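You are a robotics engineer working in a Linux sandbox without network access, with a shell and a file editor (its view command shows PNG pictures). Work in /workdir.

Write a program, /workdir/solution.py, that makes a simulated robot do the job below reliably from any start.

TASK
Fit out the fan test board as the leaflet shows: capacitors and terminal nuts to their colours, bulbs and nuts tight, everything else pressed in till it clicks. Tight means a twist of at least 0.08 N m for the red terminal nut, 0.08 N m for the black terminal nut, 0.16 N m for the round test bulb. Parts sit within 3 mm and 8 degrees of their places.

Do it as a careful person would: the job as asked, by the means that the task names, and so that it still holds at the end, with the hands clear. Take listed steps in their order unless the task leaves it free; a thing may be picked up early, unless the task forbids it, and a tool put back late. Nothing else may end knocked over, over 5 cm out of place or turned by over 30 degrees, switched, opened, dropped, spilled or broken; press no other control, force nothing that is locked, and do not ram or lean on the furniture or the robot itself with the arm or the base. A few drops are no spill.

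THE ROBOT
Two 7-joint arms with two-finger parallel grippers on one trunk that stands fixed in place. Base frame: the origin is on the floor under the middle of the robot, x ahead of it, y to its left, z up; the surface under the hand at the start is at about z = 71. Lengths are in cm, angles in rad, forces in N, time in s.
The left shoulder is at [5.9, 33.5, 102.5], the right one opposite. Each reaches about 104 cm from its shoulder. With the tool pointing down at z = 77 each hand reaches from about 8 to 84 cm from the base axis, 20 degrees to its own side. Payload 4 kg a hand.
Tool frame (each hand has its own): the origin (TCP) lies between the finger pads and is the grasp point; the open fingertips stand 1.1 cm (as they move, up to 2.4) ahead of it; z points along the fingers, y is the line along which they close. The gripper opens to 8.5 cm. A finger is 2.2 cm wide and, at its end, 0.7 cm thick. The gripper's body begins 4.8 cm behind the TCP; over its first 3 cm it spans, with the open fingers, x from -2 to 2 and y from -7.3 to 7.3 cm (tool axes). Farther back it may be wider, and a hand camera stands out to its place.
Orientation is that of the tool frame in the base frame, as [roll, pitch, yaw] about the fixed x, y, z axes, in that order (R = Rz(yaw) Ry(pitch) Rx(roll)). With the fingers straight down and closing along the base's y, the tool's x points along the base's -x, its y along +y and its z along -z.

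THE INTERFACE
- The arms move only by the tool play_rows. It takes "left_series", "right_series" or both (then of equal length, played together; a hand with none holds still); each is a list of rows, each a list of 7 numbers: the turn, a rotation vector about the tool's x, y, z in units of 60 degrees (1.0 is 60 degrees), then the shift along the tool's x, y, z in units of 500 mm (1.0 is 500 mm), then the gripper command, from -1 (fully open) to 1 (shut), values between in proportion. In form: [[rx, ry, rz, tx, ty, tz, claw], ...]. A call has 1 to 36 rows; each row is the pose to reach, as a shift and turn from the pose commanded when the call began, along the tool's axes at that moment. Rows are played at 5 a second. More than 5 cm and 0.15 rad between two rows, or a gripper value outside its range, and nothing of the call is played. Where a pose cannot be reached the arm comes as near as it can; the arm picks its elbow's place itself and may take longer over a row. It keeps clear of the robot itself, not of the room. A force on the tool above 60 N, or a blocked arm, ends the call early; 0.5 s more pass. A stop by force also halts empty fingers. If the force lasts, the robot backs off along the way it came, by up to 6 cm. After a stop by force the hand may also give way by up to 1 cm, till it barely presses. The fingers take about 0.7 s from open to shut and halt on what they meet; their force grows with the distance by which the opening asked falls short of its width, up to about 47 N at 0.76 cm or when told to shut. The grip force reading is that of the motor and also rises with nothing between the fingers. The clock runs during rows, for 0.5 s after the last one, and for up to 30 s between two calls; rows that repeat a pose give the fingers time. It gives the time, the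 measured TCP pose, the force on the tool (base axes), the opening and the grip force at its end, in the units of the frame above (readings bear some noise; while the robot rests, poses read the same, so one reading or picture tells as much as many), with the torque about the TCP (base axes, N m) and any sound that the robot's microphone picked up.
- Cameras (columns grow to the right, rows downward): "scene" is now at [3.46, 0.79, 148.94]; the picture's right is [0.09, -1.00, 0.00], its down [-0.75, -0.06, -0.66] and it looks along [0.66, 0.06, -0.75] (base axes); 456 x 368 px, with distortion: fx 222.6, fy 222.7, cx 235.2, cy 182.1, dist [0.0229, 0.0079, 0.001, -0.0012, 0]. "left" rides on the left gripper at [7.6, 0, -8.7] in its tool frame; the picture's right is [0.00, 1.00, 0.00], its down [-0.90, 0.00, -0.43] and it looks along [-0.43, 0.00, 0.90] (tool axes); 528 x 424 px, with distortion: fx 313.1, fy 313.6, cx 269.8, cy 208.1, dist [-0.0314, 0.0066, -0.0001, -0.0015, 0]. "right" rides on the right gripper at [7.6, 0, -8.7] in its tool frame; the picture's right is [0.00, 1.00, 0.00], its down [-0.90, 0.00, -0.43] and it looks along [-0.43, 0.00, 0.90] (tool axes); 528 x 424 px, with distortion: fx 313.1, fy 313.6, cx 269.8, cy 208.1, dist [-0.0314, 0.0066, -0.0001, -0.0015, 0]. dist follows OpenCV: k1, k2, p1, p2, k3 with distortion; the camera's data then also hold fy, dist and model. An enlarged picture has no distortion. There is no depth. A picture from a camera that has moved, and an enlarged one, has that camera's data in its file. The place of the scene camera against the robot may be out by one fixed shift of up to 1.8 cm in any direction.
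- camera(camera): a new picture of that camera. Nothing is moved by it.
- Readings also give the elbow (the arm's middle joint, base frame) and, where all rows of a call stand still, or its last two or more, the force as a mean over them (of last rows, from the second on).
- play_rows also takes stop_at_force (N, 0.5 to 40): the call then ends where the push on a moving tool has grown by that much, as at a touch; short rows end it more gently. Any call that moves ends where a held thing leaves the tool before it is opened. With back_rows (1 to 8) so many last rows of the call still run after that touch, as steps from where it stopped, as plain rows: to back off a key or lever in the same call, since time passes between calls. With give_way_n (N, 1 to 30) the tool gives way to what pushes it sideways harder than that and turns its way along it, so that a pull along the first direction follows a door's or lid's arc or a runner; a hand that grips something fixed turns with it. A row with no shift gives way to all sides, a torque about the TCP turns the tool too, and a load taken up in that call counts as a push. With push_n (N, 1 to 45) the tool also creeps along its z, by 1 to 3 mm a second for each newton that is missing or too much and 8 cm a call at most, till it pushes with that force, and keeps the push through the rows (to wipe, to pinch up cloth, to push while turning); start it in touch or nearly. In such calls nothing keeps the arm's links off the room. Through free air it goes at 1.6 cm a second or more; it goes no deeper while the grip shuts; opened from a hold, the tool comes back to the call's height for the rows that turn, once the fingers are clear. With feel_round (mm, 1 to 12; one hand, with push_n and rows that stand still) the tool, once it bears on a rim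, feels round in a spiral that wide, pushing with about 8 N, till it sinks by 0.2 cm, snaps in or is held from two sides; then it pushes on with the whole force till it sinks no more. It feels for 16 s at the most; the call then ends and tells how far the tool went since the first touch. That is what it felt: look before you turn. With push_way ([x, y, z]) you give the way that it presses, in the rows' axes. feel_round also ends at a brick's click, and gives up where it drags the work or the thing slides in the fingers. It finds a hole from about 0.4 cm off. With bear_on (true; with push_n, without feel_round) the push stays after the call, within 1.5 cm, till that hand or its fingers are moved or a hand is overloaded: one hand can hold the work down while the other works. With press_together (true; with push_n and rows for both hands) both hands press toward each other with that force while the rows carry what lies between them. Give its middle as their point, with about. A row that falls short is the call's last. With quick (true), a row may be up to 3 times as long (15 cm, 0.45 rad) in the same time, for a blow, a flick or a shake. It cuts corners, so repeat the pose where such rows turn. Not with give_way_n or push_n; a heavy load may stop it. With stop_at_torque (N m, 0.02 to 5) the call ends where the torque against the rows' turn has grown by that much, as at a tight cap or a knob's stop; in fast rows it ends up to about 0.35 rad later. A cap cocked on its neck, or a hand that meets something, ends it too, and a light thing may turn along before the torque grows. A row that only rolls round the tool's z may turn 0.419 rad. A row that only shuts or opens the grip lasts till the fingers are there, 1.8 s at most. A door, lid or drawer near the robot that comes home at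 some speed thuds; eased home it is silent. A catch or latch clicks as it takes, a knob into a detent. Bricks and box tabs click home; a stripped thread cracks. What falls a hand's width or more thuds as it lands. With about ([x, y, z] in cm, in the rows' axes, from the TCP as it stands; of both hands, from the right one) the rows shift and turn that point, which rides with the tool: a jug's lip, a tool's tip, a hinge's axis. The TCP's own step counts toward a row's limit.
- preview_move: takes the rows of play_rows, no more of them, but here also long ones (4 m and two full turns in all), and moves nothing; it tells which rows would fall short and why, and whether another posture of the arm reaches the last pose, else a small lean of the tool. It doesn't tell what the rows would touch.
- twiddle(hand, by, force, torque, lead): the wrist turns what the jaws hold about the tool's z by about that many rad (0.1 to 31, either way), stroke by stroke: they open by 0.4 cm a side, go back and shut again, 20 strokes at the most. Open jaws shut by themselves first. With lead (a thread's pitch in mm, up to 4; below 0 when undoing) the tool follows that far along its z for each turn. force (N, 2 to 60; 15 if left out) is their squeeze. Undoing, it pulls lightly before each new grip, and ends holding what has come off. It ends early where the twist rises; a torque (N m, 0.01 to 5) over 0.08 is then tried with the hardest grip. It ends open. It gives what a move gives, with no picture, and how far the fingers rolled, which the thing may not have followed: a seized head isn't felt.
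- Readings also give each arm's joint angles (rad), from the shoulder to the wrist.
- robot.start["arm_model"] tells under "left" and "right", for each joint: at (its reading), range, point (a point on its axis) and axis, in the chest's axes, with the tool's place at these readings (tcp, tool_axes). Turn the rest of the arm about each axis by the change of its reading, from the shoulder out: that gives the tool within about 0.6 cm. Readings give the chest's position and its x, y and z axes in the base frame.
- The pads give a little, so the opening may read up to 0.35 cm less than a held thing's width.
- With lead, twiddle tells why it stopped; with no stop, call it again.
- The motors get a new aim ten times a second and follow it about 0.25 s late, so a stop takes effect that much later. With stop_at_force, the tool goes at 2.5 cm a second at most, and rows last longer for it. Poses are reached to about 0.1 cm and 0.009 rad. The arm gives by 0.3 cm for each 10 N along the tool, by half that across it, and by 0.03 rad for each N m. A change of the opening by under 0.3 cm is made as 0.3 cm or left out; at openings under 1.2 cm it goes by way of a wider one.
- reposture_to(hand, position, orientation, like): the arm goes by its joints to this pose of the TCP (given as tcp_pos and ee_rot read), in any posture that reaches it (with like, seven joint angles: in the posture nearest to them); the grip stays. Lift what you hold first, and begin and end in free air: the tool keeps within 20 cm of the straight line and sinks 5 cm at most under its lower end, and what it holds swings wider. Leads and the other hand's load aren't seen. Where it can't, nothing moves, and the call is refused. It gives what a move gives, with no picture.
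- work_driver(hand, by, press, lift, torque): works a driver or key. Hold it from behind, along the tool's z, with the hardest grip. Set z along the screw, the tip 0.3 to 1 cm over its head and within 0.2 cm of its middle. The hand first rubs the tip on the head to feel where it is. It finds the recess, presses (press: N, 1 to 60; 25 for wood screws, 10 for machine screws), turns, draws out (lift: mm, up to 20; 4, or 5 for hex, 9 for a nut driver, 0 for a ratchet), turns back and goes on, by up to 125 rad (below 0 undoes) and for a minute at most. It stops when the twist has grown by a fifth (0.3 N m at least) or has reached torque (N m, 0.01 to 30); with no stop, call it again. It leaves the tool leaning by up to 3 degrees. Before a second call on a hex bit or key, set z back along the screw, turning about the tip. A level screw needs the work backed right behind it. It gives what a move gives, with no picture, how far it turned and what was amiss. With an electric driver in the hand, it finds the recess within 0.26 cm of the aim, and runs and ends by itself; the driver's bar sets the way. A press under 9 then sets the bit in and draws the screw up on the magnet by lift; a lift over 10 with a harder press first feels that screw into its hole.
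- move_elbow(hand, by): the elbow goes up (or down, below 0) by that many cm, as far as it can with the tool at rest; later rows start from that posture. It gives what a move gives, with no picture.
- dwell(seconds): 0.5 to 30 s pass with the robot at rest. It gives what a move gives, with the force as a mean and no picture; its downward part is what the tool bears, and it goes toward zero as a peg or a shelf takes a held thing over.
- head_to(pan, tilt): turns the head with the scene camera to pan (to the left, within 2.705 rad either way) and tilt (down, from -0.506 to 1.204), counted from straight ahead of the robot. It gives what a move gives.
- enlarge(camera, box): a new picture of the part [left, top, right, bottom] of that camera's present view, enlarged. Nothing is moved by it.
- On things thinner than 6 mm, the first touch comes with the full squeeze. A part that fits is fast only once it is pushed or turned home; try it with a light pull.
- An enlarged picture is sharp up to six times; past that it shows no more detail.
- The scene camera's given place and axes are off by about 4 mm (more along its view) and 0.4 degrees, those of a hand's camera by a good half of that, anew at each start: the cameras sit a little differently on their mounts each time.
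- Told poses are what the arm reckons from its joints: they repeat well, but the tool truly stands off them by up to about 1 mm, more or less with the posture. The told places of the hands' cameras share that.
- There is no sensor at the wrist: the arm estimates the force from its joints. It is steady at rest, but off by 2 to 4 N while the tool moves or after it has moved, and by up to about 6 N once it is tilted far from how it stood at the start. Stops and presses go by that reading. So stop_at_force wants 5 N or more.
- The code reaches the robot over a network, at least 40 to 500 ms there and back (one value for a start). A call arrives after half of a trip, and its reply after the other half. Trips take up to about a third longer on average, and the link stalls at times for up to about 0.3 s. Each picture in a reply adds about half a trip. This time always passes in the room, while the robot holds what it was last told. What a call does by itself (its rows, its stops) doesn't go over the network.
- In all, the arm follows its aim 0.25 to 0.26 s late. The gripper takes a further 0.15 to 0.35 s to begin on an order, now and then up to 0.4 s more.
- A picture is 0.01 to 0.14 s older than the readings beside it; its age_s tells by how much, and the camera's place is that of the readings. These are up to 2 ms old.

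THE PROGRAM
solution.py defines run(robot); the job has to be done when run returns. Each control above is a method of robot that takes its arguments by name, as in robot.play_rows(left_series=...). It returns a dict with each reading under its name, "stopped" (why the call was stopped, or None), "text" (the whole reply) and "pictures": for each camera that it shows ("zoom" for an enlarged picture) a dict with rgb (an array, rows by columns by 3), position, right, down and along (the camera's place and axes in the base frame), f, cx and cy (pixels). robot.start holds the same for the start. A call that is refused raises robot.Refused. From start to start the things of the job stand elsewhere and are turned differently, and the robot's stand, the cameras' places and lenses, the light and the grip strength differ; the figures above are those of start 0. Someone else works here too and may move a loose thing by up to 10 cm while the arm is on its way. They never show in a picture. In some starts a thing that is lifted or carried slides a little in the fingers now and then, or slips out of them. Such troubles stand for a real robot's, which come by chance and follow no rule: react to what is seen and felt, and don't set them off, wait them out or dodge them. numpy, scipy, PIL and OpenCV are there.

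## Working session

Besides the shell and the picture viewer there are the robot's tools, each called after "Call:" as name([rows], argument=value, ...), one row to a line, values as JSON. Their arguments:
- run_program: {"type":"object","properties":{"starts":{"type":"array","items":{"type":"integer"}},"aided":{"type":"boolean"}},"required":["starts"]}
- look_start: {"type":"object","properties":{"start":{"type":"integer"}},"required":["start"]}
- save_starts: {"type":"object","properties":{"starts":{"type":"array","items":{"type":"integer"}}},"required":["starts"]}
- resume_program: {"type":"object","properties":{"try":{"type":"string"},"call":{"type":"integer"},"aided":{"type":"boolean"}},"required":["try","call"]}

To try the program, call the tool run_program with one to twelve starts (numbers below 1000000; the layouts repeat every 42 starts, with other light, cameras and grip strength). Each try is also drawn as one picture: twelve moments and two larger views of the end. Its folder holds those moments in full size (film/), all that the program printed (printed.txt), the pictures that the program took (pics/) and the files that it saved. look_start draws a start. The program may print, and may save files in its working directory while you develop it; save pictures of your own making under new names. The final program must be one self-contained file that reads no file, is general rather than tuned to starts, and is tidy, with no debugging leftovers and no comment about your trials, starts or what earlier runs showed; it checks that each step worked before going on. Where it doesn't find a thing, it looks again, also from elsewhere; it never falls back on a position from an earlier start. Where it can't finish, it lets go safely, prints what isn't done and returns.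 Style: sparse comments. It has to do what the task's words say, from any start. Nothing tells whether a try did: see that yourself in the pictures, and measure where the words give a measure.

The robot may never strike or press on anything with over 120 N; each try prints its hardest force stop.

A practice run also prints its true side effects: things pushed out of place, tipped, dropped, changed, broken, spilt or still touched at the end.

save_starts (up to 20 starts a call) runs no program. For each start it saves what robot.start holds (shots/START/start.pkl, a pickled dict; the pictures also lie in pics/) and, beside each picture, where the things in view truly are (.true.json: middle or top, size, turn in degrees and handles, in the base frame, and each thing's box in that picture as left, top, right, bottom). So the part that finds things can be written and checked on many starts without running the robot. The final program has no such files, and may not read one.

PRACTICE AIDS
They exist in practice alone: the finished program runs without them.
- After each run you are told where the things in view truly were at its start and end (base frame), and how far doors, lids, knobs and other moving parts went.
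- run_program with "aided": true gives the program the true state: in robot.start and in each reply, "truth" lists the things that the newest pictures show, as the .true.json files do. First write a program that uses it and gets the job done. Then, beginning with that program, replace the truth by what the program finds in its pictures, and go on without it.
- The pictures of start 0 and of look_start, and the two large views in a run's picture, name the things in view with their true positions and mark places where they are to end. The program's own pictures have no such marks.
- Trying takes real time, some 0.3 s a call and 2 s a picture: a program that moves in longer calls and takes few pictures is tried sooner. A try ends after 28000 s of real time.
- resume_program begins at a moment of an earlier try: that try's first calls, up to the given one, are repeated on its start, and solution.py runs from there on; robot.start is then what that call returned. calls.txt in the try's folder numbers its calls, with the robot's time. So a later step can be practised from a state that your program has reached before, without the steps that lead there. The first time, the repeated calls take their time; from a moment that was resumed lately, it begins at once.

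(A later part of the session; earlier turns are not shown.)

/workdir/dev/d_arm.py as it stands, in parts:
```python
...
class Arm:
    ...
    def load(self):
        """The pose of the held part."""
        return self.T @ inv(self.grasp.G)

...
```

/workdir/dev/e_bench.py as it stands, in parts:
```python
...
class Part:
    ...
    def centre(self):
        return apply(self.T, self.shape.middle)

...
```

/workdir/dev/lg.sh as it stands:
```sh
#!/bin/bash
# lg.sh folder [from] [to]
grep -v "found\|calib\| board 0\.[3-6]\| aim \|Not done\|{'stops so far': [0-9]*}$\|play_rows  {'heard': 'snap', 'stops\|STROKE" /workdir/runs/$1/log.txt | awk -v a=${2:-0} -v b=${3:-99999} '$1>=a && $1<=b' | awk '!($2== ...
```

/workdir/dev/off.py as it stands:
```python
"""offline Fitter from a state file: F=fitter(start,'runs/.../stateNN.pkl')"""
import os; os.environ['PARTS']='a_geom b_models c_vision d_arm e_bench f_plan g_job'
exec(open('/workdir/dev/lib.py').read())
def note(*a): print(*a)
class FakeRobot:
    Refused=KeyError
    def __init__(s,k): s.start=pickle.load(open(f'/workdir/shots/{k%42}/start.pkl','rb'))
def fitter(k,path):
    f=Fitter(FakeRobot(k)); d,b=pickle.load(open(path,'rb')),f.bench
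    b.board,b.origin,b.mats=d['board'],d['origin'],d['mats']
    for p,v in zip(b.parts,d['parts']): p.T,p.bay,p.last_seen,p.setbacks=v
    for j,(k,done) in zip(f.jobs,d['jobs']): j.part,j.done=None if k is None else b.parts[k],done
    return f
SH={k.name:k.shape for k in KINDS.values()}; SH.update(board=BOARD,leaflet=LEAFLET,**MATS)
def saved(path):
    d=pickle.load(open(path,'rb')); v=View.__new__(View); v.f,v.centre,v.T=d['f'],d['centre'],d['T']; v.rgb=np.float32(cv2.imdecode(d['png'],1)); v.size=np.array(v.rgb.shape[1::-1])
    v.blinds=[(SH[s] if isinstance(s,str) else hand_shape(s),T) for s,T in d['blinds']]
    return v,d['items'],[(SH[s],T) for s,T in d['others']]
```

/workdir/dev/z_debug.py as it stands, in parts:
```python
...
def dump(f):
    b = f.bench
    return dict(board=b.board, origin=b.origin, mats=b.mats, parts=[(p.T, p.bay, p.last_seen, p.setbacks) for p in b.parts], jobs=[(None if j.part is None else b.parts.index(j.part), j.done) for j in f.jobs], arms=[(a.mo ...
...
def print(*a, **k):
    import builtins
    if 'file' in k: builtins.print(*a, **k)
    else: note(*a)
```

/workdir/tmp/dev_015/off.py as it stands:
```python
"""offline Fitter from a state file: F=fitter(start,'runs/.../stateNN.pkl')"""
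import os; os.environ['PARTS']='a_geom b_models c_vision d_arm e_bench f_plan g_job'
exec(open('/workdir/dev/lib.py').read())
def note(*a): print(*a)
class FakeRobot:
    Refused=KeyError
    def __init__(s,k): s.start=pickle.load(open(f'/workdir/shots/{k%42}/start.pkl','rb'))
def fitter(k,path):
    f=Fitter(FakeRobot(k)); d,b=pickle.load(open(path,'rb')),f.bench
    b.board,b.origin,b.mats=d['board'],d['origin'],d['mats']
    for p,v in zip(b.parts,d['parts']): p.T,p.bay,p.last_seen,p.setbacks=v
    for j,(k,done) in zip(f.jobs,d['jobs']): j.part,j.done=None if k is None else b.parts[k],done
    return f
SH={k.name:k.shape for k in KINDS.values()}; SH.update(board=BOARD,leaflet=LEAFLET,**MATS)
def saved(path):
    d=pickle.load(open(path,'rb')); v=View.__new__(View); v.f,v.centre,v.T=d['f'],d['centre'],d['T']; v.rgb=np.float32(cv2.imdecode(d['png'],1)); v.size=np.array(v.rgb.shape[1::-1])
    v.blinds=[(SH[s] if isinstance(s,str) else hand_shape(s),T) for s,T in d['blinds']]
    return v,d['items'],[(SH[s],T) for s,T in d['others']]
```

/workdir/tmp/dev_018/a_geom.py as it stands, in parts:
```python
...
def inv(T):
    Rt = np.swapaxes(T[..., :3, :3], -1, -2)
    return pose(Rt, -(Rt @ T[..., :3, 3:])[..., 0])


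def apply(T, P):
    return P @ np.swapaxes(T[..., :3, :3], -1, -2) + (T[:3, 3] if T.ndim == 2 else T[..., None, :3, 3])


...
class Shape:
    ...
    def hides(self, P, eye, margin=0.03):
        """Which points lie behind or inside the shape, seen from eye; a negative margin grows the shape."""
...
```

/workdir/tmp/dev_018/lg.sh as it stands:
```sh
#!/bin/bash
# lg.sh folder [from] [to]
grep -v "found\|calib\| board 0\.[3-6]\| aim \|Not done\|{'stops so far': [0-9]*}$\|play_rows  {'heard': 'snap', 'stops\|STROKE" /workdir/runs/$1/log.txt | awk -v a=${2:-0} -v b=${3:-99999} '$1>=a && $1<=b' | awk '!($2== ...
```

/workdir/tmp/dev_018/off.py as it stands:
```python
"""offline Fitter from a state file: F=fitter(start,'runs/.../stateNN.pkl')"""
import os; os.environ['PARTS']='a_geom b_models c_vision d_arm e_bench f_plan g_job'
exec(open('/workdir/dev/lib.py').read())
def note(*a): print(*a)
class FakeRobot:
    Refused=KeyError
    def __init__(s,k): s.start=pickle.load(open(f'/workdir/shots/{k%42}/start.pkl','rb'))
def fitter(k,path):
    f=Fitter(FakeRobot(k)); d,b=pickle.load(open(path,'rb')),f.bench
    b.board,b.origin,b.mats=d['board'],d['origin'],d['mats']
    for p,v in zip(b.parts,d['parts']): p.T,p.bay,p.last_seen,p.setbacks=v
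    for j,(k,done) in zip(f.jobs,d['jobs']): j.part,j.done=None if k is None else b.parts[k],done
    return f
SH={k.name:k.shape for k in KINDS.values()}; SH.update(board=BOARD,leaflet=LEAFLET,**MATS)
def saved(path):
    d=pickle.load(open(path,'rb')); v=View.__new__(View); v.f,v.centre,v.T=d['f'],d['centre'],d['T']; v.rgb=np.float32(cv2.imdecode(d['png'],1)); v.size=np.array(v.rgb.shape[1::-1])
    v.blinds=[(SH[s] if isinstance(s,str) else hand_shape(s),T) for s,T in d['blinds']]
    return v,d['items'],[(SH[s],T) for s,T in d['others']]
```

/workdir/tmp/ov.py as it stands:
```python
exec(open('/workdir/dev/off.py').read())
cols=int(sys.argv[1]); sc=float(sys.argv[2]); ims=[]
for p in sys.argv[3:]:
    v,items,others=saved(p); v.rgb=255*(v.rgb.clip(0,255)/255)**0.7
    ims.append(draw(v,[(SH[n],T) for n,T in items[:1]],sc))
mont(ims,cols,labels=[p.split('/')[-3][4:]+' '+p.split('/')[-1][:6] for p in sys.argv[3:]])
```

View /workdir/tmp/a.png

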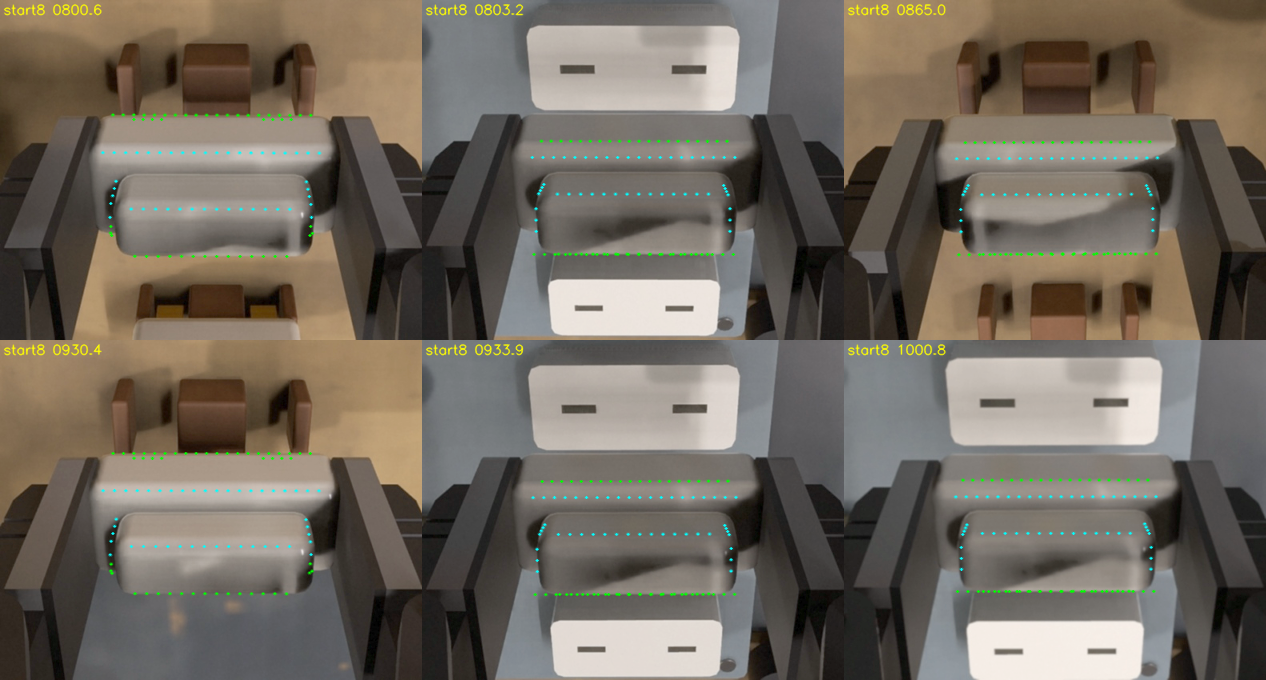

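```bash
cd /workdir && for s in 0 2 4 6 8 10 11 12; do awk -v s=$s '/=====/{k=$4" "$5} /SLID/{ if (!(s==4 && $1>2000) && !(s==8)) print s, k, $0}' runs/020_start$s/log.txt | sed 's/  */ /g; s/ at / /; s/in hand//; s/SLID//' | cut -c1-130; done
```

```text
0 rocker 124.4  0.43 [ 9.5 9.8 18.8] [-0.14 0.03 0.26] [ 0. 0.8 -0.1] 
0 rocker 160.3  0.26 [11.8 12.2 17. ] [ 0.14 0.02 -0.16] [-0. 2.1 0.1] 
0 knob 387.8  0.49 [13.8 9. 19.8] [-0.12 0.04 0.29] [-0. 0.2 0. ] 
0 lens 461.2  0.29 [2.2 2.2 5.9] [ 0.02 0.05 -0.06] [-0.1 -3.7 0. ] 
0 bulb 1615.9  0.11 [-2.7 -3. -0.3] [0.54 0.01 0.2 ] [-0.1 -0.7 0.1] 
0 bulb 1618.9  0.17 [-3. -0.6 1.9] [-0.37 0. -0.57] [ -0. -16. 0.] 
0 bulb 1647.3  0.51 [-10.5 -10.5 9.1] [-0.06 0.02 0.01] [ 0.1 12.9 0.8] 
0 bulb 1679.3  0.18 [-1.8 -1.8 2.4] [-0.36 -0. 0.41] [-0. 0.5 -0. ] 
0 bulb 1705.5  0.31 [-3.9 -3.9 8. ] [-0.46 0.03 0.24] [ 0.2 -14. 0. ] 
2 rocker 147.8  0.2 [ 5.9 5.8 16.5] [-0.3 0.04 0.3 ] [-0.2 -2. 0.3] 
2 rocker 322.9  0.11 [ 6.3 4.4 14.6] [-0.11 0.04 0.19] [-0. -1.3 0.1] 
2 lens 550.3  0.27 [1.5 1.5 6. ] [ 0.03 0.06 -0.04] [-0. -3.5 -0. ] 
2 fuse 994.6  0.15 [ 7.8 8.4 14.7] [-0.82 0. 0.34] [ 0.2 -20.5 -0.3] 
2 fuse 1018.4  0.43 [ 7.6 14.1 18.9] [ 0.78 0. -0.33] [-0.1 20.4 0.2] 
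2 fuse 1024.0  0.2 [10. 9.9 17.5] [-0.55 0. -0.09] [ -0. -20.5 0.1] 
2 fuse 1032.7  0.15 [ 6.6 13.9 14.1] [ 0.54 -0. 0.09] [ 0. 20.4 -0. ] 
2 fuse 1041.4  0.25 [ 8.9 8.8 16.3] [-0.65 0. 0.1 ] [ 0. -20.3 -0.1] 
2 fuse 1048.8  0.45 [ 9.7 -2.3 18.9] [-0.09 0. 0.58] [-0. 1.2 0. ] 
2 fuse 1794.3  0.41 [0.4 0.3 5.8] [0.09 0.03 0.29] [0. 4.3 0.2] 
2 link 1915.5  0.61 [ 4.6 5.5 11. ] [ 0.19 0. -0.19] [-0.1 4.3 0.2] 
2 link 1943.3  0.5 [1.3 1.3 4.6] [-0.15 0.05 0.39] [0.1 2.1 0.2] 
2 bulb 2436.0  0.48 [ 6.9 4.8 13.8] [ 0.15 0.04 -0.05] [ 0.2 4.7 -0. ] 
2 bulb 2615.1  0.25 [ 4.5 3.4 10.4] [-0.4 0.02 -0.05] [ 0.1 -15.1 0. ] 
4 green capacitor 834.1  0.65 [15.9 15.6 23.8] [0.13 0.04 0.05] [0.2 4.9 0.1] 
4 fuse 885.9  0.23 [ 9.1 8.7 15.6] [-0.84 0. 0.35] [ 0.2 -21. -0.3] 
4 fuse 906.2  0.42 [ 9.2 11.7 14.3] [ 0.83 -0. -0.35] [-0.1 20.6 0.2] 
4 fuse 914.2  0.37 [ 3. 3.5 12. ] [-0.18 0. -0.66] [ 0. -8.2 0. ] 
4 fuse 920.1  0.19 [ 4.3 10.3 15.6] [0.08 0. 0.87] [ 0.1 13.1 -0. ] 
4 fuse 929.2  0.26 [ 7.5 1.9 16. ] [-0.38 0. -0.4 ] [ 0.1 -26.3 -0.1] 
4 fuse 937.9  0.32 [ 2.6 7.8 10.6] [ 0.49 -0.01 0.18] [-0.2 21.5 0.1] 
4 fuse 943.4  0.26 [ 9.6 9.5 17.3] [-0.71 -0. 0.18] [ 0. -21.2 -0. ] 
4 fuse 1012.5  0.53 [ 8.5 8.5 15.6] [-0.73 0. 0.36] [ -0.1 -17.6 0.3] 
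4 fuse 1170.3  0.38 [ 1.8 1.5 13.7] [0.1 0.02 0.04] [0.1 8.4 0. ] 
4 fuse 1200.8  0.13 [2.1 2.1 8.7] [-0.14 0.03 0.18] [0. 0.4 0.2] 
6 rocker 163.6  0.1 [ 0.1 0.1 16.2] [0.17 0.02 0.13] [-0. 0.2 0.1] 
6 rocker 324.2  0.43 [ 7.5 5.8 13.2] [-0.2 -0.01 0.21] [-0. 0.5 -0. ] 
6 yellow capacitor 703.7  0.72 [14.4 15.1 21.7] [-0.16 -0. 0.15] [-0.1 -1.7 0.4] 
6 yellow capacitor 731.9  0.37 [ 8.9 8.9 14.4] [-0.05 -0.02 0.05] [-0. 4.3 0. ] 
6 fuse 983.2  0.42 [-2. 0.9 8. ] [ 0.06 -0.01 0.69] [-0.1 3.4 0.1] 
6 fuse 1152.0  0.51 [-0.1 1.1 6.8] [ 0.09 -0. 0.32] [-0. -8.7 -0. ] 
6 link 1261.5  0.41 [-3.5 -2.5 11.7] [0.24 0. 0.28] [ 0. 0.6 -0. ] 
6 bulb 1761.2  0.49 [ 3.4 4.1 10.6] [-0.51 0.01 -0.09] [ 0.1 -15.8 0. ] 
10 rocker 219.5  0.22 [2. 2. 9.1] [-0.11 0.02 0.28] [ 0.1 -3.8 -0. ] 
10 rocker 319.8  0.35 [ 6.1 5.9 11.2] [-0.15 0.02 0.28] [0. 1.3 0.1] 
10 yellow capacitor 745.0  0.55 [2.7 2.8 7.8] [-0.04 0.03 0.24] [-0.2 -0.1 0.2] 
10 fuse 985.0  0.22 [-0.3 -1.3 12.7] [-0.02 0. 0.22] [-0. 12.2 0. ] 
10 fuse 1068.1  0.65 [ 7.4 6.4 15.2] [ 0.06 0.02 -0. ] [-0.2 6.4 0. ] 
10 link 1254.2  0.39 [-0.1 -1.2 2.8] [ 0.24 -0.06 -0.44] [-0.4 5. 0.5] 
10 link 1281.4  0.45 [-1. -1. 7.4] [-0.39 -0.01 0.21] [-0.2 -3.9 0.4] 
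11 lens 597.6  0.3 [0.4 0.1 4.8] [-0.04 0.01 0.05] [ 0. -6.8 -0.1] 
11 bulb 1890.2  0.39 [1.4 1.9 7.1] [-0.38 0.01 -0.1 ] [ 0. -15.8 0. ] 
11 bulb 2071.3  0.42 [-2.7 -3.4 8.8] [-0.53 -0.01 0.34] [-0.1 0.1 0.5] 
11 bulb 2104.3  0.36 [-5.3 -5.3 3.2] [-1.01 0.06 -0.17] [ 0.3 -34.7 0.1] 
11 bulb 2511.3  0.39 [-3.1 0.9 3.8] [-0.33 0.01 0.16] [-0. 1.2 0.1] 
11 bulb 2542.7  0.35 [-13.1 -13.1 9.3] [ 0.17 -0.01 0.44] [-0. 0.3 -0. ] 
12 rocker 253.1  0.27 [ 6. 0.9 17.1] [-0.19 0.01 0.17] [ 0. -0.3 -0.1] 
12 rocker 259.9  0.34 [11.8 1.8 14.9] [ 0.13 -0. 0.24] [ 0. 0.4 -0. ] 
12 rocker 295.4  0.35 [ 5. 4.6 12.1] [-0.12 0.02 0.4 ] [ 0.1 -0.3 0. ] 
12 rocker 466.0  0.29 [ 5.7 5.5 12. ] [-0.12 0.02 0.35] [0.1 1.1 0.1] 
12 white capacitor 654.5  0.43 [ 1.5 0.2 18.5] [-0.16 0.02 0.52] [ 0. -1.4 -0. ] 
12 green capacitor 940.7  0.78 [-0.3 -0.3 12.8] [0.11 0.04 0.2 ] [ 0.2 -177.3 -0.3] 
12 fuse 1033.0  0.22 [ 7.9 8. 14.6] [-0.72 0. 0.18] [ -0.1 -21.7 0.1] 
12 fuse 1216.6  0.33 [-0.3 -0.5 8.5] [0.11 0.04 0.18] [-0. -3.3 -0.1] 
12 bulb 1844.7  0.36 [ 5.5 3.7 11.4] [-0.1 0.03 0.15] [ 0.2 -0.8 0. ] 
12 bulb 2084.6  0.29 [ 0.3 0.3 11.2] [-0.13 0.03 0.11] [ 0.2 -0.5 0.1] 
```

```bash
cd /workdir && python3 tmp/ov.py 4 0.6 $(ls runs/020_start0/dbg/{1615.9,1618.9,1647.3,1679.3,1705.5}*hand.pkl runs/020_start2/dbg/{2436.0,2615.1}*hand.pkl runs/020_start6/dbg/1761.2*hand.pkl runs/020_start11/dbg/{1890.2,2071.3,2104.3,2511.3}*hand.pkl); W=150 dev/lg.sh 020_start6 1740 2095 | head -50; grep -E "STROKE" runs/020_start6/log.txt | awk '$1>1800 && $1<1860'
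```

```text
 1740.1 ===== 18 bulb at (7.2, 5.5) on the board cpu 94 real 2464
 1740.1 > pick left 0.8 w 4.5 ([70.7, 30.2, 77.8]), 'tilt', 10) 0.5
 1751.7 sees 0.65 [0.09 0.01]
 1761.2 in hand 0.49 [ 3.4 4.1 10.6] [-0.51 0.01 -0.09] [ 0.1 -15.8 0. ] SLID
 1761.2 > insert left 1.2 w 4.5 ([72.3, -0.6, 82.4]), 'tilt', 31) 0.5
 1776.1 TOUCH bulb -0.42 of 2.15 [ 0.05 -0.01]
 1788.6 FELT -3.2 [0.32 0.33]
 1796.6 THREAD 2.04 height -3.42 [0.07 0.33]
 1798.2 PULL rose 0.0 [ 1.5 1.2 -2.4]
 1802.6 turn left -6.02 -7.59 2.43 15
 1808.4 board 0.75 [-0.04 -0.01 0. ] -0.2
 1843.7 ! left play_rows stopped in row 14 (left hand): the torque grew by the amount asked; the commanded pose is now the measured one 
 1852.9 SCREWED bulb 4.65 False
 1871.6 BAD WIDTH 5.02 4.5
 1874.9 SETBACK the bulb does not stand as it should
 1884.7 inspect [72.65 -0.58 71.01] missing ['bulb']
 1884.7 > pick left 0.8 w 4.5 ([70.2, 20.2, 77.6]), 'tilt', 12) 0.5
 1895.9 sees 0.76 [0.08 0. ]
 1905.5 > insert left 0.8 w 4.5 ([72.5, -0.6, 82.3]), 'tilt', 12) 0.5
 1910.6 board 0.74 [-0.03 0.14 -0.01] -0.2
 1920.1 TOUCH bulb -1.19 of 2.15 [-0.01 -0. ]
 1926.7 THREAD 1.68 height -1.28 [-0.03 -0.05]
 1928.1 PULL rose 0.01 [ 1.5 -2.7 -6.4]
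 1932.4 turn left -6.02 -7.59 2.42 15
 2061.7 ! left play_rows stopped in row 12 (left hand): the torque grew by the amount asked; the commanded pose is now the measured one 
 2069.9 ! left play_rows stopped in row 5 (left hand): the torque grew by the amount asked; the commanded pose is now the measured one 
 2075.8 ! left play_rows stopped in row 2 (left hand): the torque grew by the amount asked; the commanded pose is now the measured one 
 2077.1 SCREWED bulb 17.57 True
 2079.1 ===== 19 bulb at (7.2, 12.2) on the board cpu 101 real 2956
 2094.2 inspect [72.52 -5.87 71. ] missing []
 2094.2 ways [(inf, 'bulb'), (inf, 'bulb')]
 2094.2 SETBACK there is no way to take the bulb
 2094.2 ways [(inf, 'bulb'), (inf, 'bulb')]
 2094.2 SETBACK there is no way to take the bulb
 2094.2 ways [(inf, 'bulb'), (inf, 'bulb')]
 2094.2 SETBACK there is no way to take the bulb
 2094.2 ways [(inf, 'bulb'), (inf, 'bulb')]
 2094.2 SETBACK there is no way to take the bulb
 2094.2 ways [(inf, 'bulb'), (inf, 'bulb')]
 2094.2 SETBACK there is no way to take the bulb
 2094.2 ways [(inf, 'bulb'), (inf, 'bulb')]
 2094.2 SETBACK there is no way to take the bulb
 2094.2 ways [(inf, 'bulb'), (inf, 'bulb')]
 2094.2 SETBACK there is no way to take the bulb
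 2094.2 ways [(inf, 'bulb'), (inf, 'bulb')]
 2094.2 SETBACK there is no way to take the bulb
 2094.2 ===== 19 bulb at (7.2, 12.2) on the board cpu 107 real 2975
 2094.2 ways [(inf, 'bulb'), (inf, 'bulb')]
 2094.2 SETBACK there is no way to take the bulb
 2094.2 ways [(inf, 'bulb'), (inf, 'bulb')]
 1818.9   STROKE 1.57 0.0 0.01 4.72 [-0.1   0.28  0.13] [-0.1  0.7  1.7] 44.4
 1830.1   STROKE 1.58 1.57 -0.08 4.79 [-0.11  0.23  0.07] [ 0.3 -0.4 -0.3] 44.6
 1843.7   STROKE 1.5 3.15 0.68 4.09 [-0.03  0.14  0.05] [-1.1  0.   1. ] 13.4
```

View /workdir/tmp/a.png

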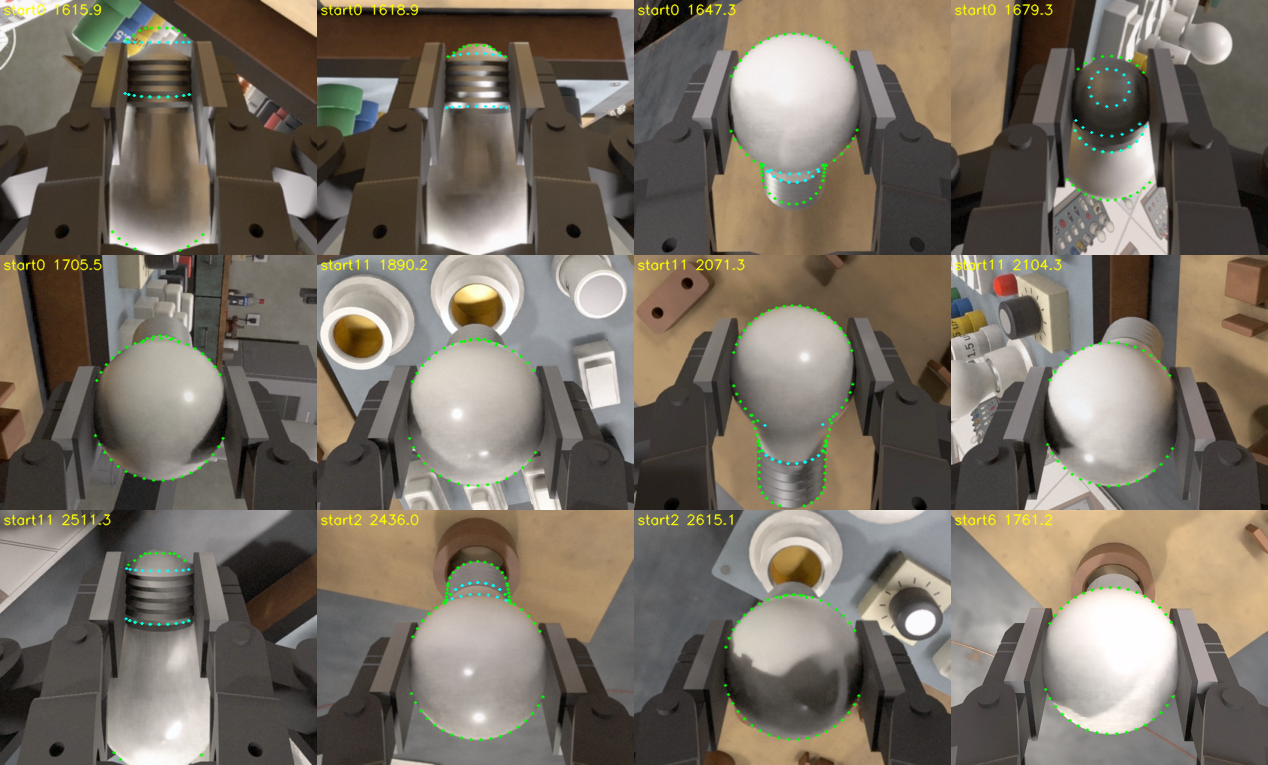

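```bash
cd /workdir && W=150 dev/lg.sh 020_start10 495 600; awk '$1>=515 && $1<=530' runs/020_start10/mycalls.txt | sed 's/ q \[[^]]*\]//' | cut -c1-220; echo; W=150 dev/lg.sh 020_start12 815 960; awk '$1>=850 && $1<=863' runs/020_start12/mycalls.txt | sed 's/ q \[[^]]*\]//' | cut -c1-220
```

```text
 504.3 thumb touches 0.09 expected 0.16
 506.5 THUMB knob right -15 35 [ 0.07 -0.04 -0.06] True [-5.1 1.6 31.2]
 510.2 ===== 6 lens at (0.0, 5.0) on the board cpu 54 real 660
 510.2 > pick right 6.0 w 1.2 ([ 61.8, -31.2, 74.5]), 'tilt', 13) 0.5
 514.8 sees 0.42 [0.11 0.01]
 522.1 > hand over left 5.0 w 1.7 0.5
 526.5 ! right play_rows stopped in row 17 (right hand): the held thing left the tool; the commanded pose is now the measured one 
 526.5 SETBACK the lens slipped
 539.2 inspect [ 56.79 -33.14 71.01] missing ['lens']
 550.5 inspect [ 59.51 -29.99 71.01] missing ['lens']
 561.0 inspect [ 59.51 -48.99 71.01] missing ['lens']
 570.3 inspect [ 77.51 -29.99 71.01] missing ['lens']
 580.3 inspect [ 59.51 -10.99 71.01] missing ['lens']
 591.9 inspect [ 77.51 -48.99 71.01] missing ['lens']
  516.4 play_rows {'right_series': 4} p [61.81, -31.28, 77.11] F [-1.6, 0.1, 0.1] M [-0.16, -0.37, -0.16] w 2.2 0.0  
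  517.5 play_rows {'right_series': 2, 'stop_at_force': 8} p [61.75, -31.33, 76.4] F [0.0, 1.6, 1.3] M [-0.33, 0.07, -0.12] w 2.2 0.1  
  519.5 play_rows {'right_series': 7, 'stop_at_force': 8} p [61.84, -31.37, 74.45] F [-0.5, 0.5, 1.6] M [-0.22, -0.07, 0.04] w 2.2 0.1  
  520.7 play_rows {'right_series': 1} p [61.85, -31.36, 74.52] F [-0.7, 0.2, 0.1] M [-0.14, -0.09, 0.01] w 1.18 45.4  
  522.1 play_rows {'right_series': 4} p [61.79, -31.4, 76.75] F [-0.7, 0.1, 0.4] M [-0.13, -0.15, -0.21] w 1.18 45.6  
  526.5 play_rows {'right_series': 26} p [58.47, -34.29, 76.72] F [-0.9, 1.6, 0.3] M [-0.23, -0.08, -0.07] w 0.0 37.1 stopped in row 17 (right hand): the held thing left the tool; the commanded pose is now the measured o
  527.3 play_rows {'right_series': 1} p [58.46, -34.3, 76.7] F [-2.3, 0.3, -0.3] M [-0.04, -0.25, -0.17] w 0.0 36.7  

 829.5 TOUCH blue capacitor -0.81 of 1.3 [0.16 0.1 ]
 831.8 PUSHED blue capacitor [ 0.26 0.09 -0.15] 1.63 True [-5.9 -1.1 25.4]
 837.1 ===== 10 green capacitor at (7.2, -13.3) on the board cpu 69 real 1083
 837.1 > pick right 4.5 w 2.4 ([ 76.1, -27.6, 74.4]), 'tilt', 17) 0.5
 847.9 sees 0.72 [0.14 0.03]
 856.3 > hand over left 4.0 w 2.4 0.5
 860.0 ! right play_rows stopped in row 9 (right hand): the held thing left the tool; the commanded pose is now the measured one 
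 860.0 SETBACK the green capacitor slipped
 871.1 inspect [75.22 -6.8 71.01] missing []
 871.1 ways [(inf, 'green capacitor'), (inf, 'green capacitor')]
 871.1 > nudge right [87.72 -4.94 74.08] [-1.11 -0.46 0. ]
 895.7 inspect [84.22 -6.49 71.01] missing []
 895.7 ways [(10.7, 'green capacitor'), (11.6, 'green capacitor')]
 895.7 > pick right 10.7 w 2.4 ([84.1, -7.6, 74.2]), 'tilt', 21) 0.5
 901.8 sees 0.71 [0.09 0.05]
 911.6 > hand over left 5.8 w 2.4 0.5
 916.3 in hand 0.18 [ 7.1 7. 10.1] [-0. 0.01 0. ] [-0. 0.1 0.1] 
 925.8 taker sees 0.03 [0.1 0.03 0.06]
 940.7 FAITH green capacitor -0.72 -3.0
 940.7 in hand 0.78 [-0.3 -0.3 12.8] [0.11 0.04 0.2 ] [ 0.2 -177.3 -0.3] SLID
 940.7 > hand over right 3.4 w 2.4 0.5
 955.7 taker sees 0.65 [0.05 0.05 0.04]
  851.1 play_rows {'right_series': 2, 'stop_at_force': 8} p [75.9, -27.54, 76.22] F [-1.7, -0.4, -0.5] M [0.0, -0.26, 0.24] w 3.43 0.1  
  853.3 play_rows {'right_series': 6, 'stop_at_force': 8} p [75.93, -27.62, 74.48] F [-0.7, 1.2, 1.1] M [-0.07, -0.17, 0.05] w 3.43 0.0  
  854.8 play_rows {'right_series': 1} p [75.93, -27.54, 74.51] F [-0.8, 1.7, 1.0] M [-0.17, -0.24, -0.01] w 2.35 41.6  
  856.3 play_rows {'right_series': 4} p [75.94, -27.6, 76.69] F [-0.3, 1.3, -1.0] M [-0.24, -0.05, -0.25] w 2.35 41.9  
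  860.0 play_rows {'right_series': 22} p [73.89, -6.56, 81.91] F [0.1, 1.0, -0.8] M [-0.14, -0.01, -0.08] w 0.0 30.6 stopped in row 9 (right hand): the held thing left the tool; the commanded pose is now the measured one
  861.0 play_rows {'right_series': 1} p [73.9, -6.58, 81.91] F [-0.9, 0.8, -0.2] M [-0.14, -0.08, 0.01] w 0.0 30.6  
```

```bash
cd /workdir && cat dev/lib.py | head -40; cat > tmp/pairs.py <<'EOF'
exec(open('/workdir/dev/off.py').read())
import glob
def common(v,W=(440,330),f=820,c=None):
    # virtual camera with same axes
    x,y=np.meshgrid(np.arange(W[0]),np.arange(W[1]))
    u=(x-c[0])/f*v.f+v.centre[0]; w=(y-c[1])/f*v.f+v.centre[1]
    return cv2.remap(v.rgb,np.float32(u),np.float32(w),cv2.INTER_LINEAR,borderMode=cv2.BORDER_REPLICATE)
out=[]
for run in sorted(glob.glob('/workdir/runs/020_start*')+glob.glob('/workdir/runs/018_start*')):
    prev=None
    files=sorted(glob.glob(run+'/dbg/*.pkl'))
    for p in files:
        if 'state' in p: continue
        tag=p.split('_')[-1][:-4]
        if tag in('pick','taker','inspect'): prev=None; continue
        if tag!='hand': continue
        if run.endswith('020_start4') and float(p.split('/')[-1][:6])>2400: continue
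        v,items,others=saved(p); name,T=items[0]; sh=SH[name]
        rel=inv(v.T)@T; tool=v.blinds[0][1]
        if prev and prev[1]==name and np.linalg.norm((inv(v.T)@tool-inv(prev[0].T)@prev[4])[:3,3])<0.01:
            v0,_,rel0,p0,_=prev
            m=apply(rel0,sh.middle); f=130*m[2]/sh.reach; c=np.array([220,165])-m[:2]/m[2]*f
            A,B=common(v0,f=f,c=c),common(v,f=f,c=c)
            mask=np.zeros(A.shape[:2],np.uint8)
            for V in sh.corners:
                q=apply(rel0,V); cv2.fillConvexPoly(mask,cv2.convexHull(np.int32(q[:,:2]/q[:,2:]*f+c)),1)
            mask=cv2.dilate(mask,np.ones((9,9),np.uint8))
            hs,HT=v0.blinds[0]; P=inv(v0.T)@HT
            ys,xs=np.nonzero(mask); 
            # finger mask by ray test at part depth
            pts=np.c_[(xs-c[0])/f,(ys-c[1])/f,np.ones(len(xs))]*(m[2]+1.5)
            hid=hs.hides(apply(inv(P),pts[::3]),apply(inv(P),np.zeros(3)),-0.12)
            hm=np.zeros_like(mask); hm[ys[::3][hid],xs[::3][hid]]=1; mask&=1-cv2.dilate(hm,np.ones((5,5),np.uint8))
            def ngf(I):
                I=cv2.GaussianBlur(np.log(I+20),(0,0),1.3)
                gx,gy=(cv2.Sobel(I,cv2.CV_32F,*d,scale=0.125) for d in((1,0),(0,1)))
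                xx,xy,yy=(gx*gx).sum(2),(gx*gy).sum(2),(gy*gy).sum(2); s=xx+yy+0.02**2
                return np.dstack([(xx-yy)/s,2*xy/s])
            a,b=ngf(A)*mask[...,None],ngf(B)
            R=45; b=np.pad(b,((R,R),(4,4),(0,0)))
            cc=cv2.matchTemplate(b,a,cv2.TM_CCORR)/ (a**2).sum()
            k=np.unravel_index(cc.argmax(),cc.shape); stay=cc[R-1:R+2,3:6].max()
            out.append((stay/cc.max(),stay,(k[0]-R)*m[2]/f,name,p0,p,np.hstack([A,B]).clip(0,255).astype('u1')[::2,::2]))
        prev=(v,name,rel,p,tool)
pickle.dump(out,open('/workdir/tmp/pairs.pkl','wb'))
print(len(out))
for o in sorted(out,key=lambda o:o[0])[:30]: print(np.round(o[:3],2),o[3],o[5][14:45])
EOF
python3 tmp/pairs.py
```

```text
import sys; sys.path.insert(0,'/workdir/dev')
import os
for _f in os.environ.get('PARTS','a_geom b_models c_vision d_arm e_bench f_plan').split():
    exec(compile(open(f'/workdir/dev/{_f}.py').read(),_f,'exec'))
from mont import mont
from ds import load
import time,pickle
def draw(v,items,sc=1,crop=None,others=(),cols=None):
    im=np.clip(v.rgb[...,::-1],0,255).astype('u1'); o=np.zeros(2)
    if crop is not None:
        c,r=crop; u=v.project(np.array(c)); px=int(r*v.f/np.linalg.norm(c-v.eye)); o=np.round(u-px); im=cv2.warpAffine(im,np.float32([[1,0,-o[0]],[0,1,-o[1]]]),(2*px,2*px)); sc=sc/(2*px)
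    im=cv2.resize(im,None,fx=sc,fy=sc,interpolation=cv2.INTER_CUBIC).copy()
    for k,(sh,T) in enumerate(items):
        seen=open_edges(sh,T,v,in_line(sh,T,v,others),1); P,M,role,_=sh.contour(apply(inv(T),v.eye)); role=np.minimum(role,seen); seen=role>0
        for q,r in zip(v.project(apply(T,P[seen]))-o,role[seen]):
            cv2.circle(im,(int((q[0]+.5)*sc*16-8),int((q[1]+.5)*sc*16-8)),14,cols[k] if cols else [0,(255,255,0),(0,255,255),(0,255,0)][r],-1,cv2.LINE_AA,4)
    return im
def eul(T): return Rotation.from_matrix(T[:3,:3]).as_euler('xyz',degrees=True).round(1)
np.set_printoptions(suppress=True,precision=2,linewidth=170)
def calibrated(k,zoom=False):
    D=load(k); B=shift(*D['B'][:2],75.5); BS=board_shape(); out={}
    for side in('right','left'):
        vs=[View(w['pics'][0]) for w in D['views'] if w['side']==side]; T0=vs[0].T
        T=fit(BS,B,vs,(.5,.4,.3,.2,.15,.1),belief((1,1,.05),(.002,.002,.1)),mount=belief(.2,.004),every=2)
        E=inv(T0)@vs[0].T
        cols=[]
        for v in vs:
            P=apply(T,BS.skin[BS.skin[:,6]==COLOURS.index('plate'),:3]); uv=v.project(P); cols.append(v.sample(uv[v.shows(uv)&(uv[:,1]<250)]) if (v.shows(uv)&(uv[:,1]<250)).any() else np.zeros((0,3)))
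        c=np.median(np.log(np.vstack(cols)+1)-np.log(np.vstack(cols)+1).mean(1,keepdims=True),0); bal=np.exp(np.array([-0.045,0,0.043])-c)
        out[side]=[]
        for w in D['views']:
            if w['side']==side:
                for p in (w['pics'][1:] if zoom else w['pics'][:1]):
                    out[side].append(View(p,told_pose(p)@E,bal,[(hand_shape(8.5),w['T'])] if 'hand_shape' in globals() else []))
        out[side+'B']=T
    return D,out
NAMES={'white rocker module':'rocker','cream regulator module':'regulator','black regulator knob':'knob','red neon lens':'lens','porcelain fuse carrier':'fuse','black shorting link':'link','red terminal nut':'red nut','black terminal nut':'black nut','round test bulb':'bulb',**{c+' test capacitor':c+' capacitor' for c in RING_COLOURS}}
ALL=[n for n in KINDS for _ in range(dict(rocker=4,fuse=3,link=2,bulb=2).get(n,1))]
716
[-0.16 -0.04 -0.27] rocker 020_start12/dbg/0259.9_033_hand
[ 0.22  0.06 -0.18] black nut 018_start9/dbg/0644.5_053_hand.
[ 0.35  0.14 -0.11] black nut 018_start9/dbg/0600.6_045_hand.
[ 0.35  0.21 -0.36] link 020_start6/dbg/1261.5_158_hand.
[0.51 0.21 0.08] black nut 020_start10/dbg/1519.9_212_hand
[ 0.53  0.19 -0.1 ] red nut 018_start17/dbg/0534.0_054_hand
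[ 0.57  0.33 -0.39] fuse 020_start6/dbg/0983.2_126_hand.
[ 0.66  0.33 -0.23] fuse 020_start2/dbg/1048.8_122_hand.
[ 0.67  0.29 -0.19] fuse 020_start6/dbg/1060.3_136_hand.
[ 0.76  0.21 -0.08] red nut 018_start17/dbg/0529.0_053_hand
[0.79 0.73 0.1 ] fuse 020_start4/dbg/1048.7_141_hand.
[ 0.82  0.5  -0.09] link 020_start12/dbg/1355.0_176_hand
[ 0.82  0.34 -0.15] fuse 020_start2/dbg/1794.3_199_hand.
[0.83 0.73 0.08] fuse 020_start4/dbg/1109.3_145_hand.
[0.83 0.64 0.15] bulb 020_start11/dbg/2179.3_202_hand
[ 0.85  0.25 -0.07] red nut 018_start17/dbg/0573.5_062_hand
[ 0.85  0.72 -0.15] bulb 018_start15/dbg/0216.7_021_hand
[ 0.87  0.29 -0.31] fuse 020_start6/dbg/1152.0_145_hand.
[0.87 0.28 0.08] white capacitor 020_start12/dbg/0660.8_087_hand
[0.94 0.83 0.09] bulb 018_start15/dbg/0559.4_039_hand
[0.95 0.38 0.09] bulb 020_start6/dbg/1910.6_203_hand.
[0.95 0.55 0.  ] lens 020_start12/dbg/0590.9_078_hand
[0.96 0.6  0.06] fuse 020_start8/dbg/1392.8_206_hand.
[0.96 0.24 0.  ] rocker 020_start12/dbg/0430.1_054_hand
[0.96 0.3  0.01] lens 020_start6/dbg/0567.0_074_hand.
[ 0.97  0.52 -0.05] link 020_start6/dbg/1347.3_168_hand.
[0.97 0.28 0.  ] green capacitor 020_start6/dbg/0888.3_115_hand.
[0.97 0.65 0.01] lens 020_start2/dbg/0525.1_063_hand.
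[0.98 0.72 0.04] rocker 018_start0/dbg/0442.7_065_hand.
[ 0.98  0.54 -0.12] bulb 020_start10/dbg/1899.4_226_hand
```

```bash
cd /workdir && cat > tmp/pairs2.py <<'EOF'
import pickle,cv2,numpy as np,sys
out=sorted(pickle.load(open('/workdir/tmp/pairs.pkl','rb')),key=lambda o:o[0])[:18]
ims=[]
for o in out:
    im=(255*(o[6][...,::-1]/255)**0.7).astype('u1').copy(); cv2.putText(im,o[5][14:36]+' %.2f'%o[2],(3,12),0,.42,(0,255,255),1)
    for y in range(20,165,25): im[y,200:240]=(0,0,255)
    ims.append(im)
cv2.imwrite('/workdir/tmp/a.png',np.vstack([np.hstack(ims[k:k+3]) for k in range(0,18,3)]))
EOF
python3 tmp/pairs2.py
```

```text
(no output)
```

View /workdir/tmp/a.png

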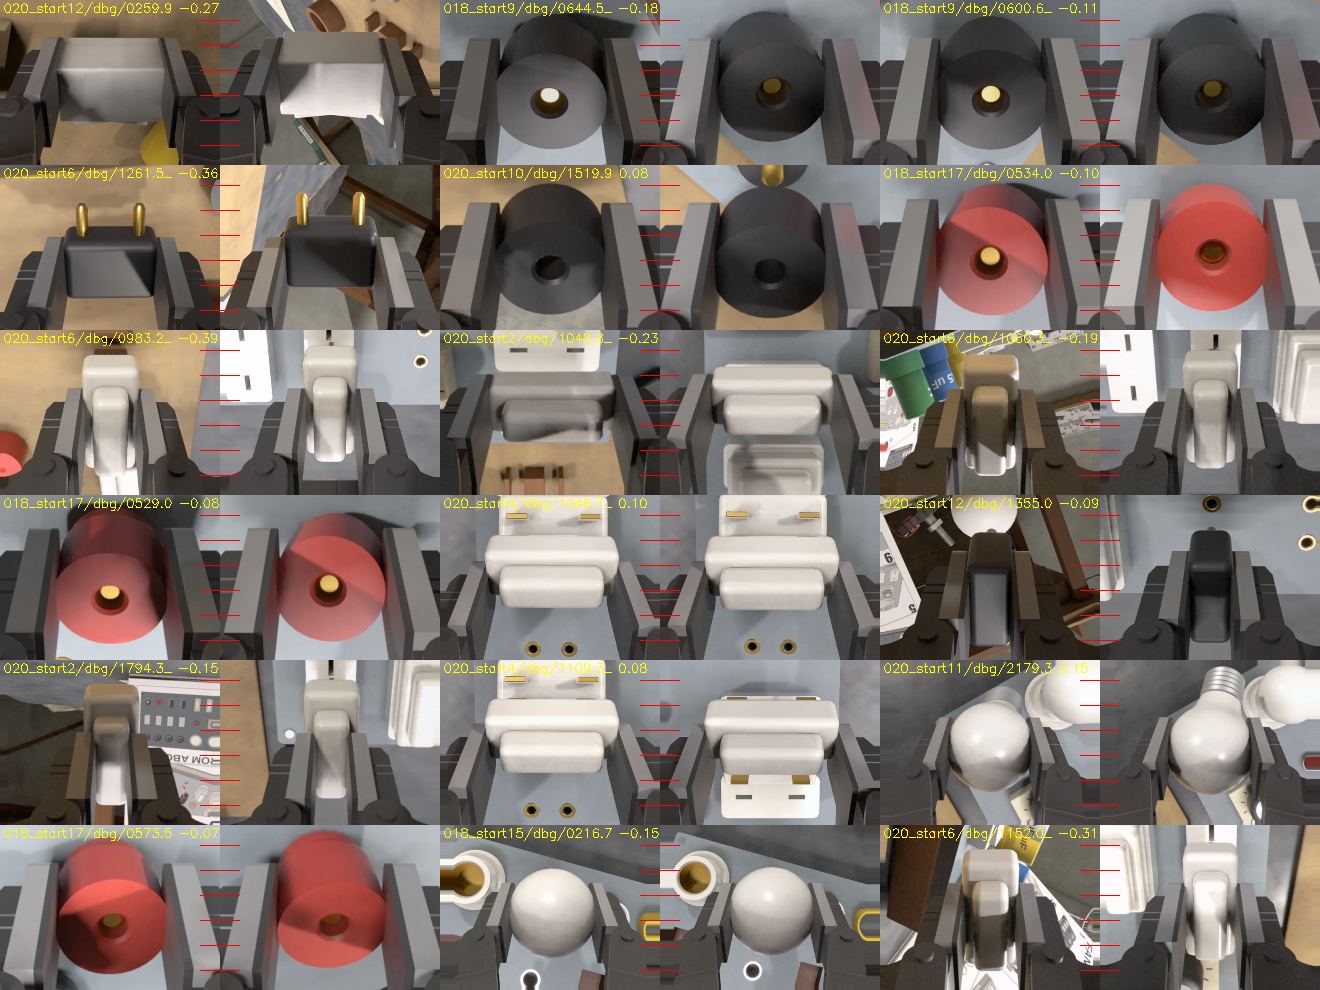

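```bash
cd /workdir && grep -n "fuse" runs/020_start0/log.txt | head; python3 tmp/ov.py 2 1.2 runs/020_start8/dbg/0930.4*hand.pkl runs/020_start4/dbg/1048.7*hand.pkl runs/020_start11/dbg/2071.3*hand.pkl runs/020_start2/dbg/2436.0*hand.pkl
```

```text
8:   90.9 found fuse[54.7 21.4 73.7]0.62 fuse[54.8 29.4 73.7]0.53 fuse[44.9 14.5 72. ]0.42 link[49.9 38.7 72.5]0.59 link[41.3 21.7 72.5]0.45 red n[42.6 27.5 72.6]0.43 black[49.2 20.3 72.5]0.61 bulb[63.9 34.4 75.4]0.70 bulb[49.1 28.7 73.6]0.52
190:  790.4 ===== 11 fuse at (-7.2, 4.6) on the board cpu 71 real 1056
200:  813.5   TOUCH fuse -0.5 of 1.1 [ 0.03 -0.01]
201:  815.8   PUSHED fuse [ 0.02 -0.01 -0.02] 0.4 True [-3.8  2.3 25.1]
202:  820.4 ===== 12 fuse at (-7.2, 8.8) on the board cpu 73 real 1106
212:  850.7   TOUCH fuse -0.51 of 1.1 [ 0.02 -0.01]
213:  852.9   PUSHED fuse [ 0.05 -0.01  0.01] 0.26 True [-3.9  3.7 24. ]
214:  858.2 ===== 13 fuse at (-7.2, 13.0) on the board cpu 74 real 1166
228:  912.2   TOUCH fuse -0.31 of 1.1 [0.03 0.02]
229:  914.4   PUSHED fuse [ 0.04  0.06 -0.  ] 0.22 True [-3.8 -4.  26. ]
```

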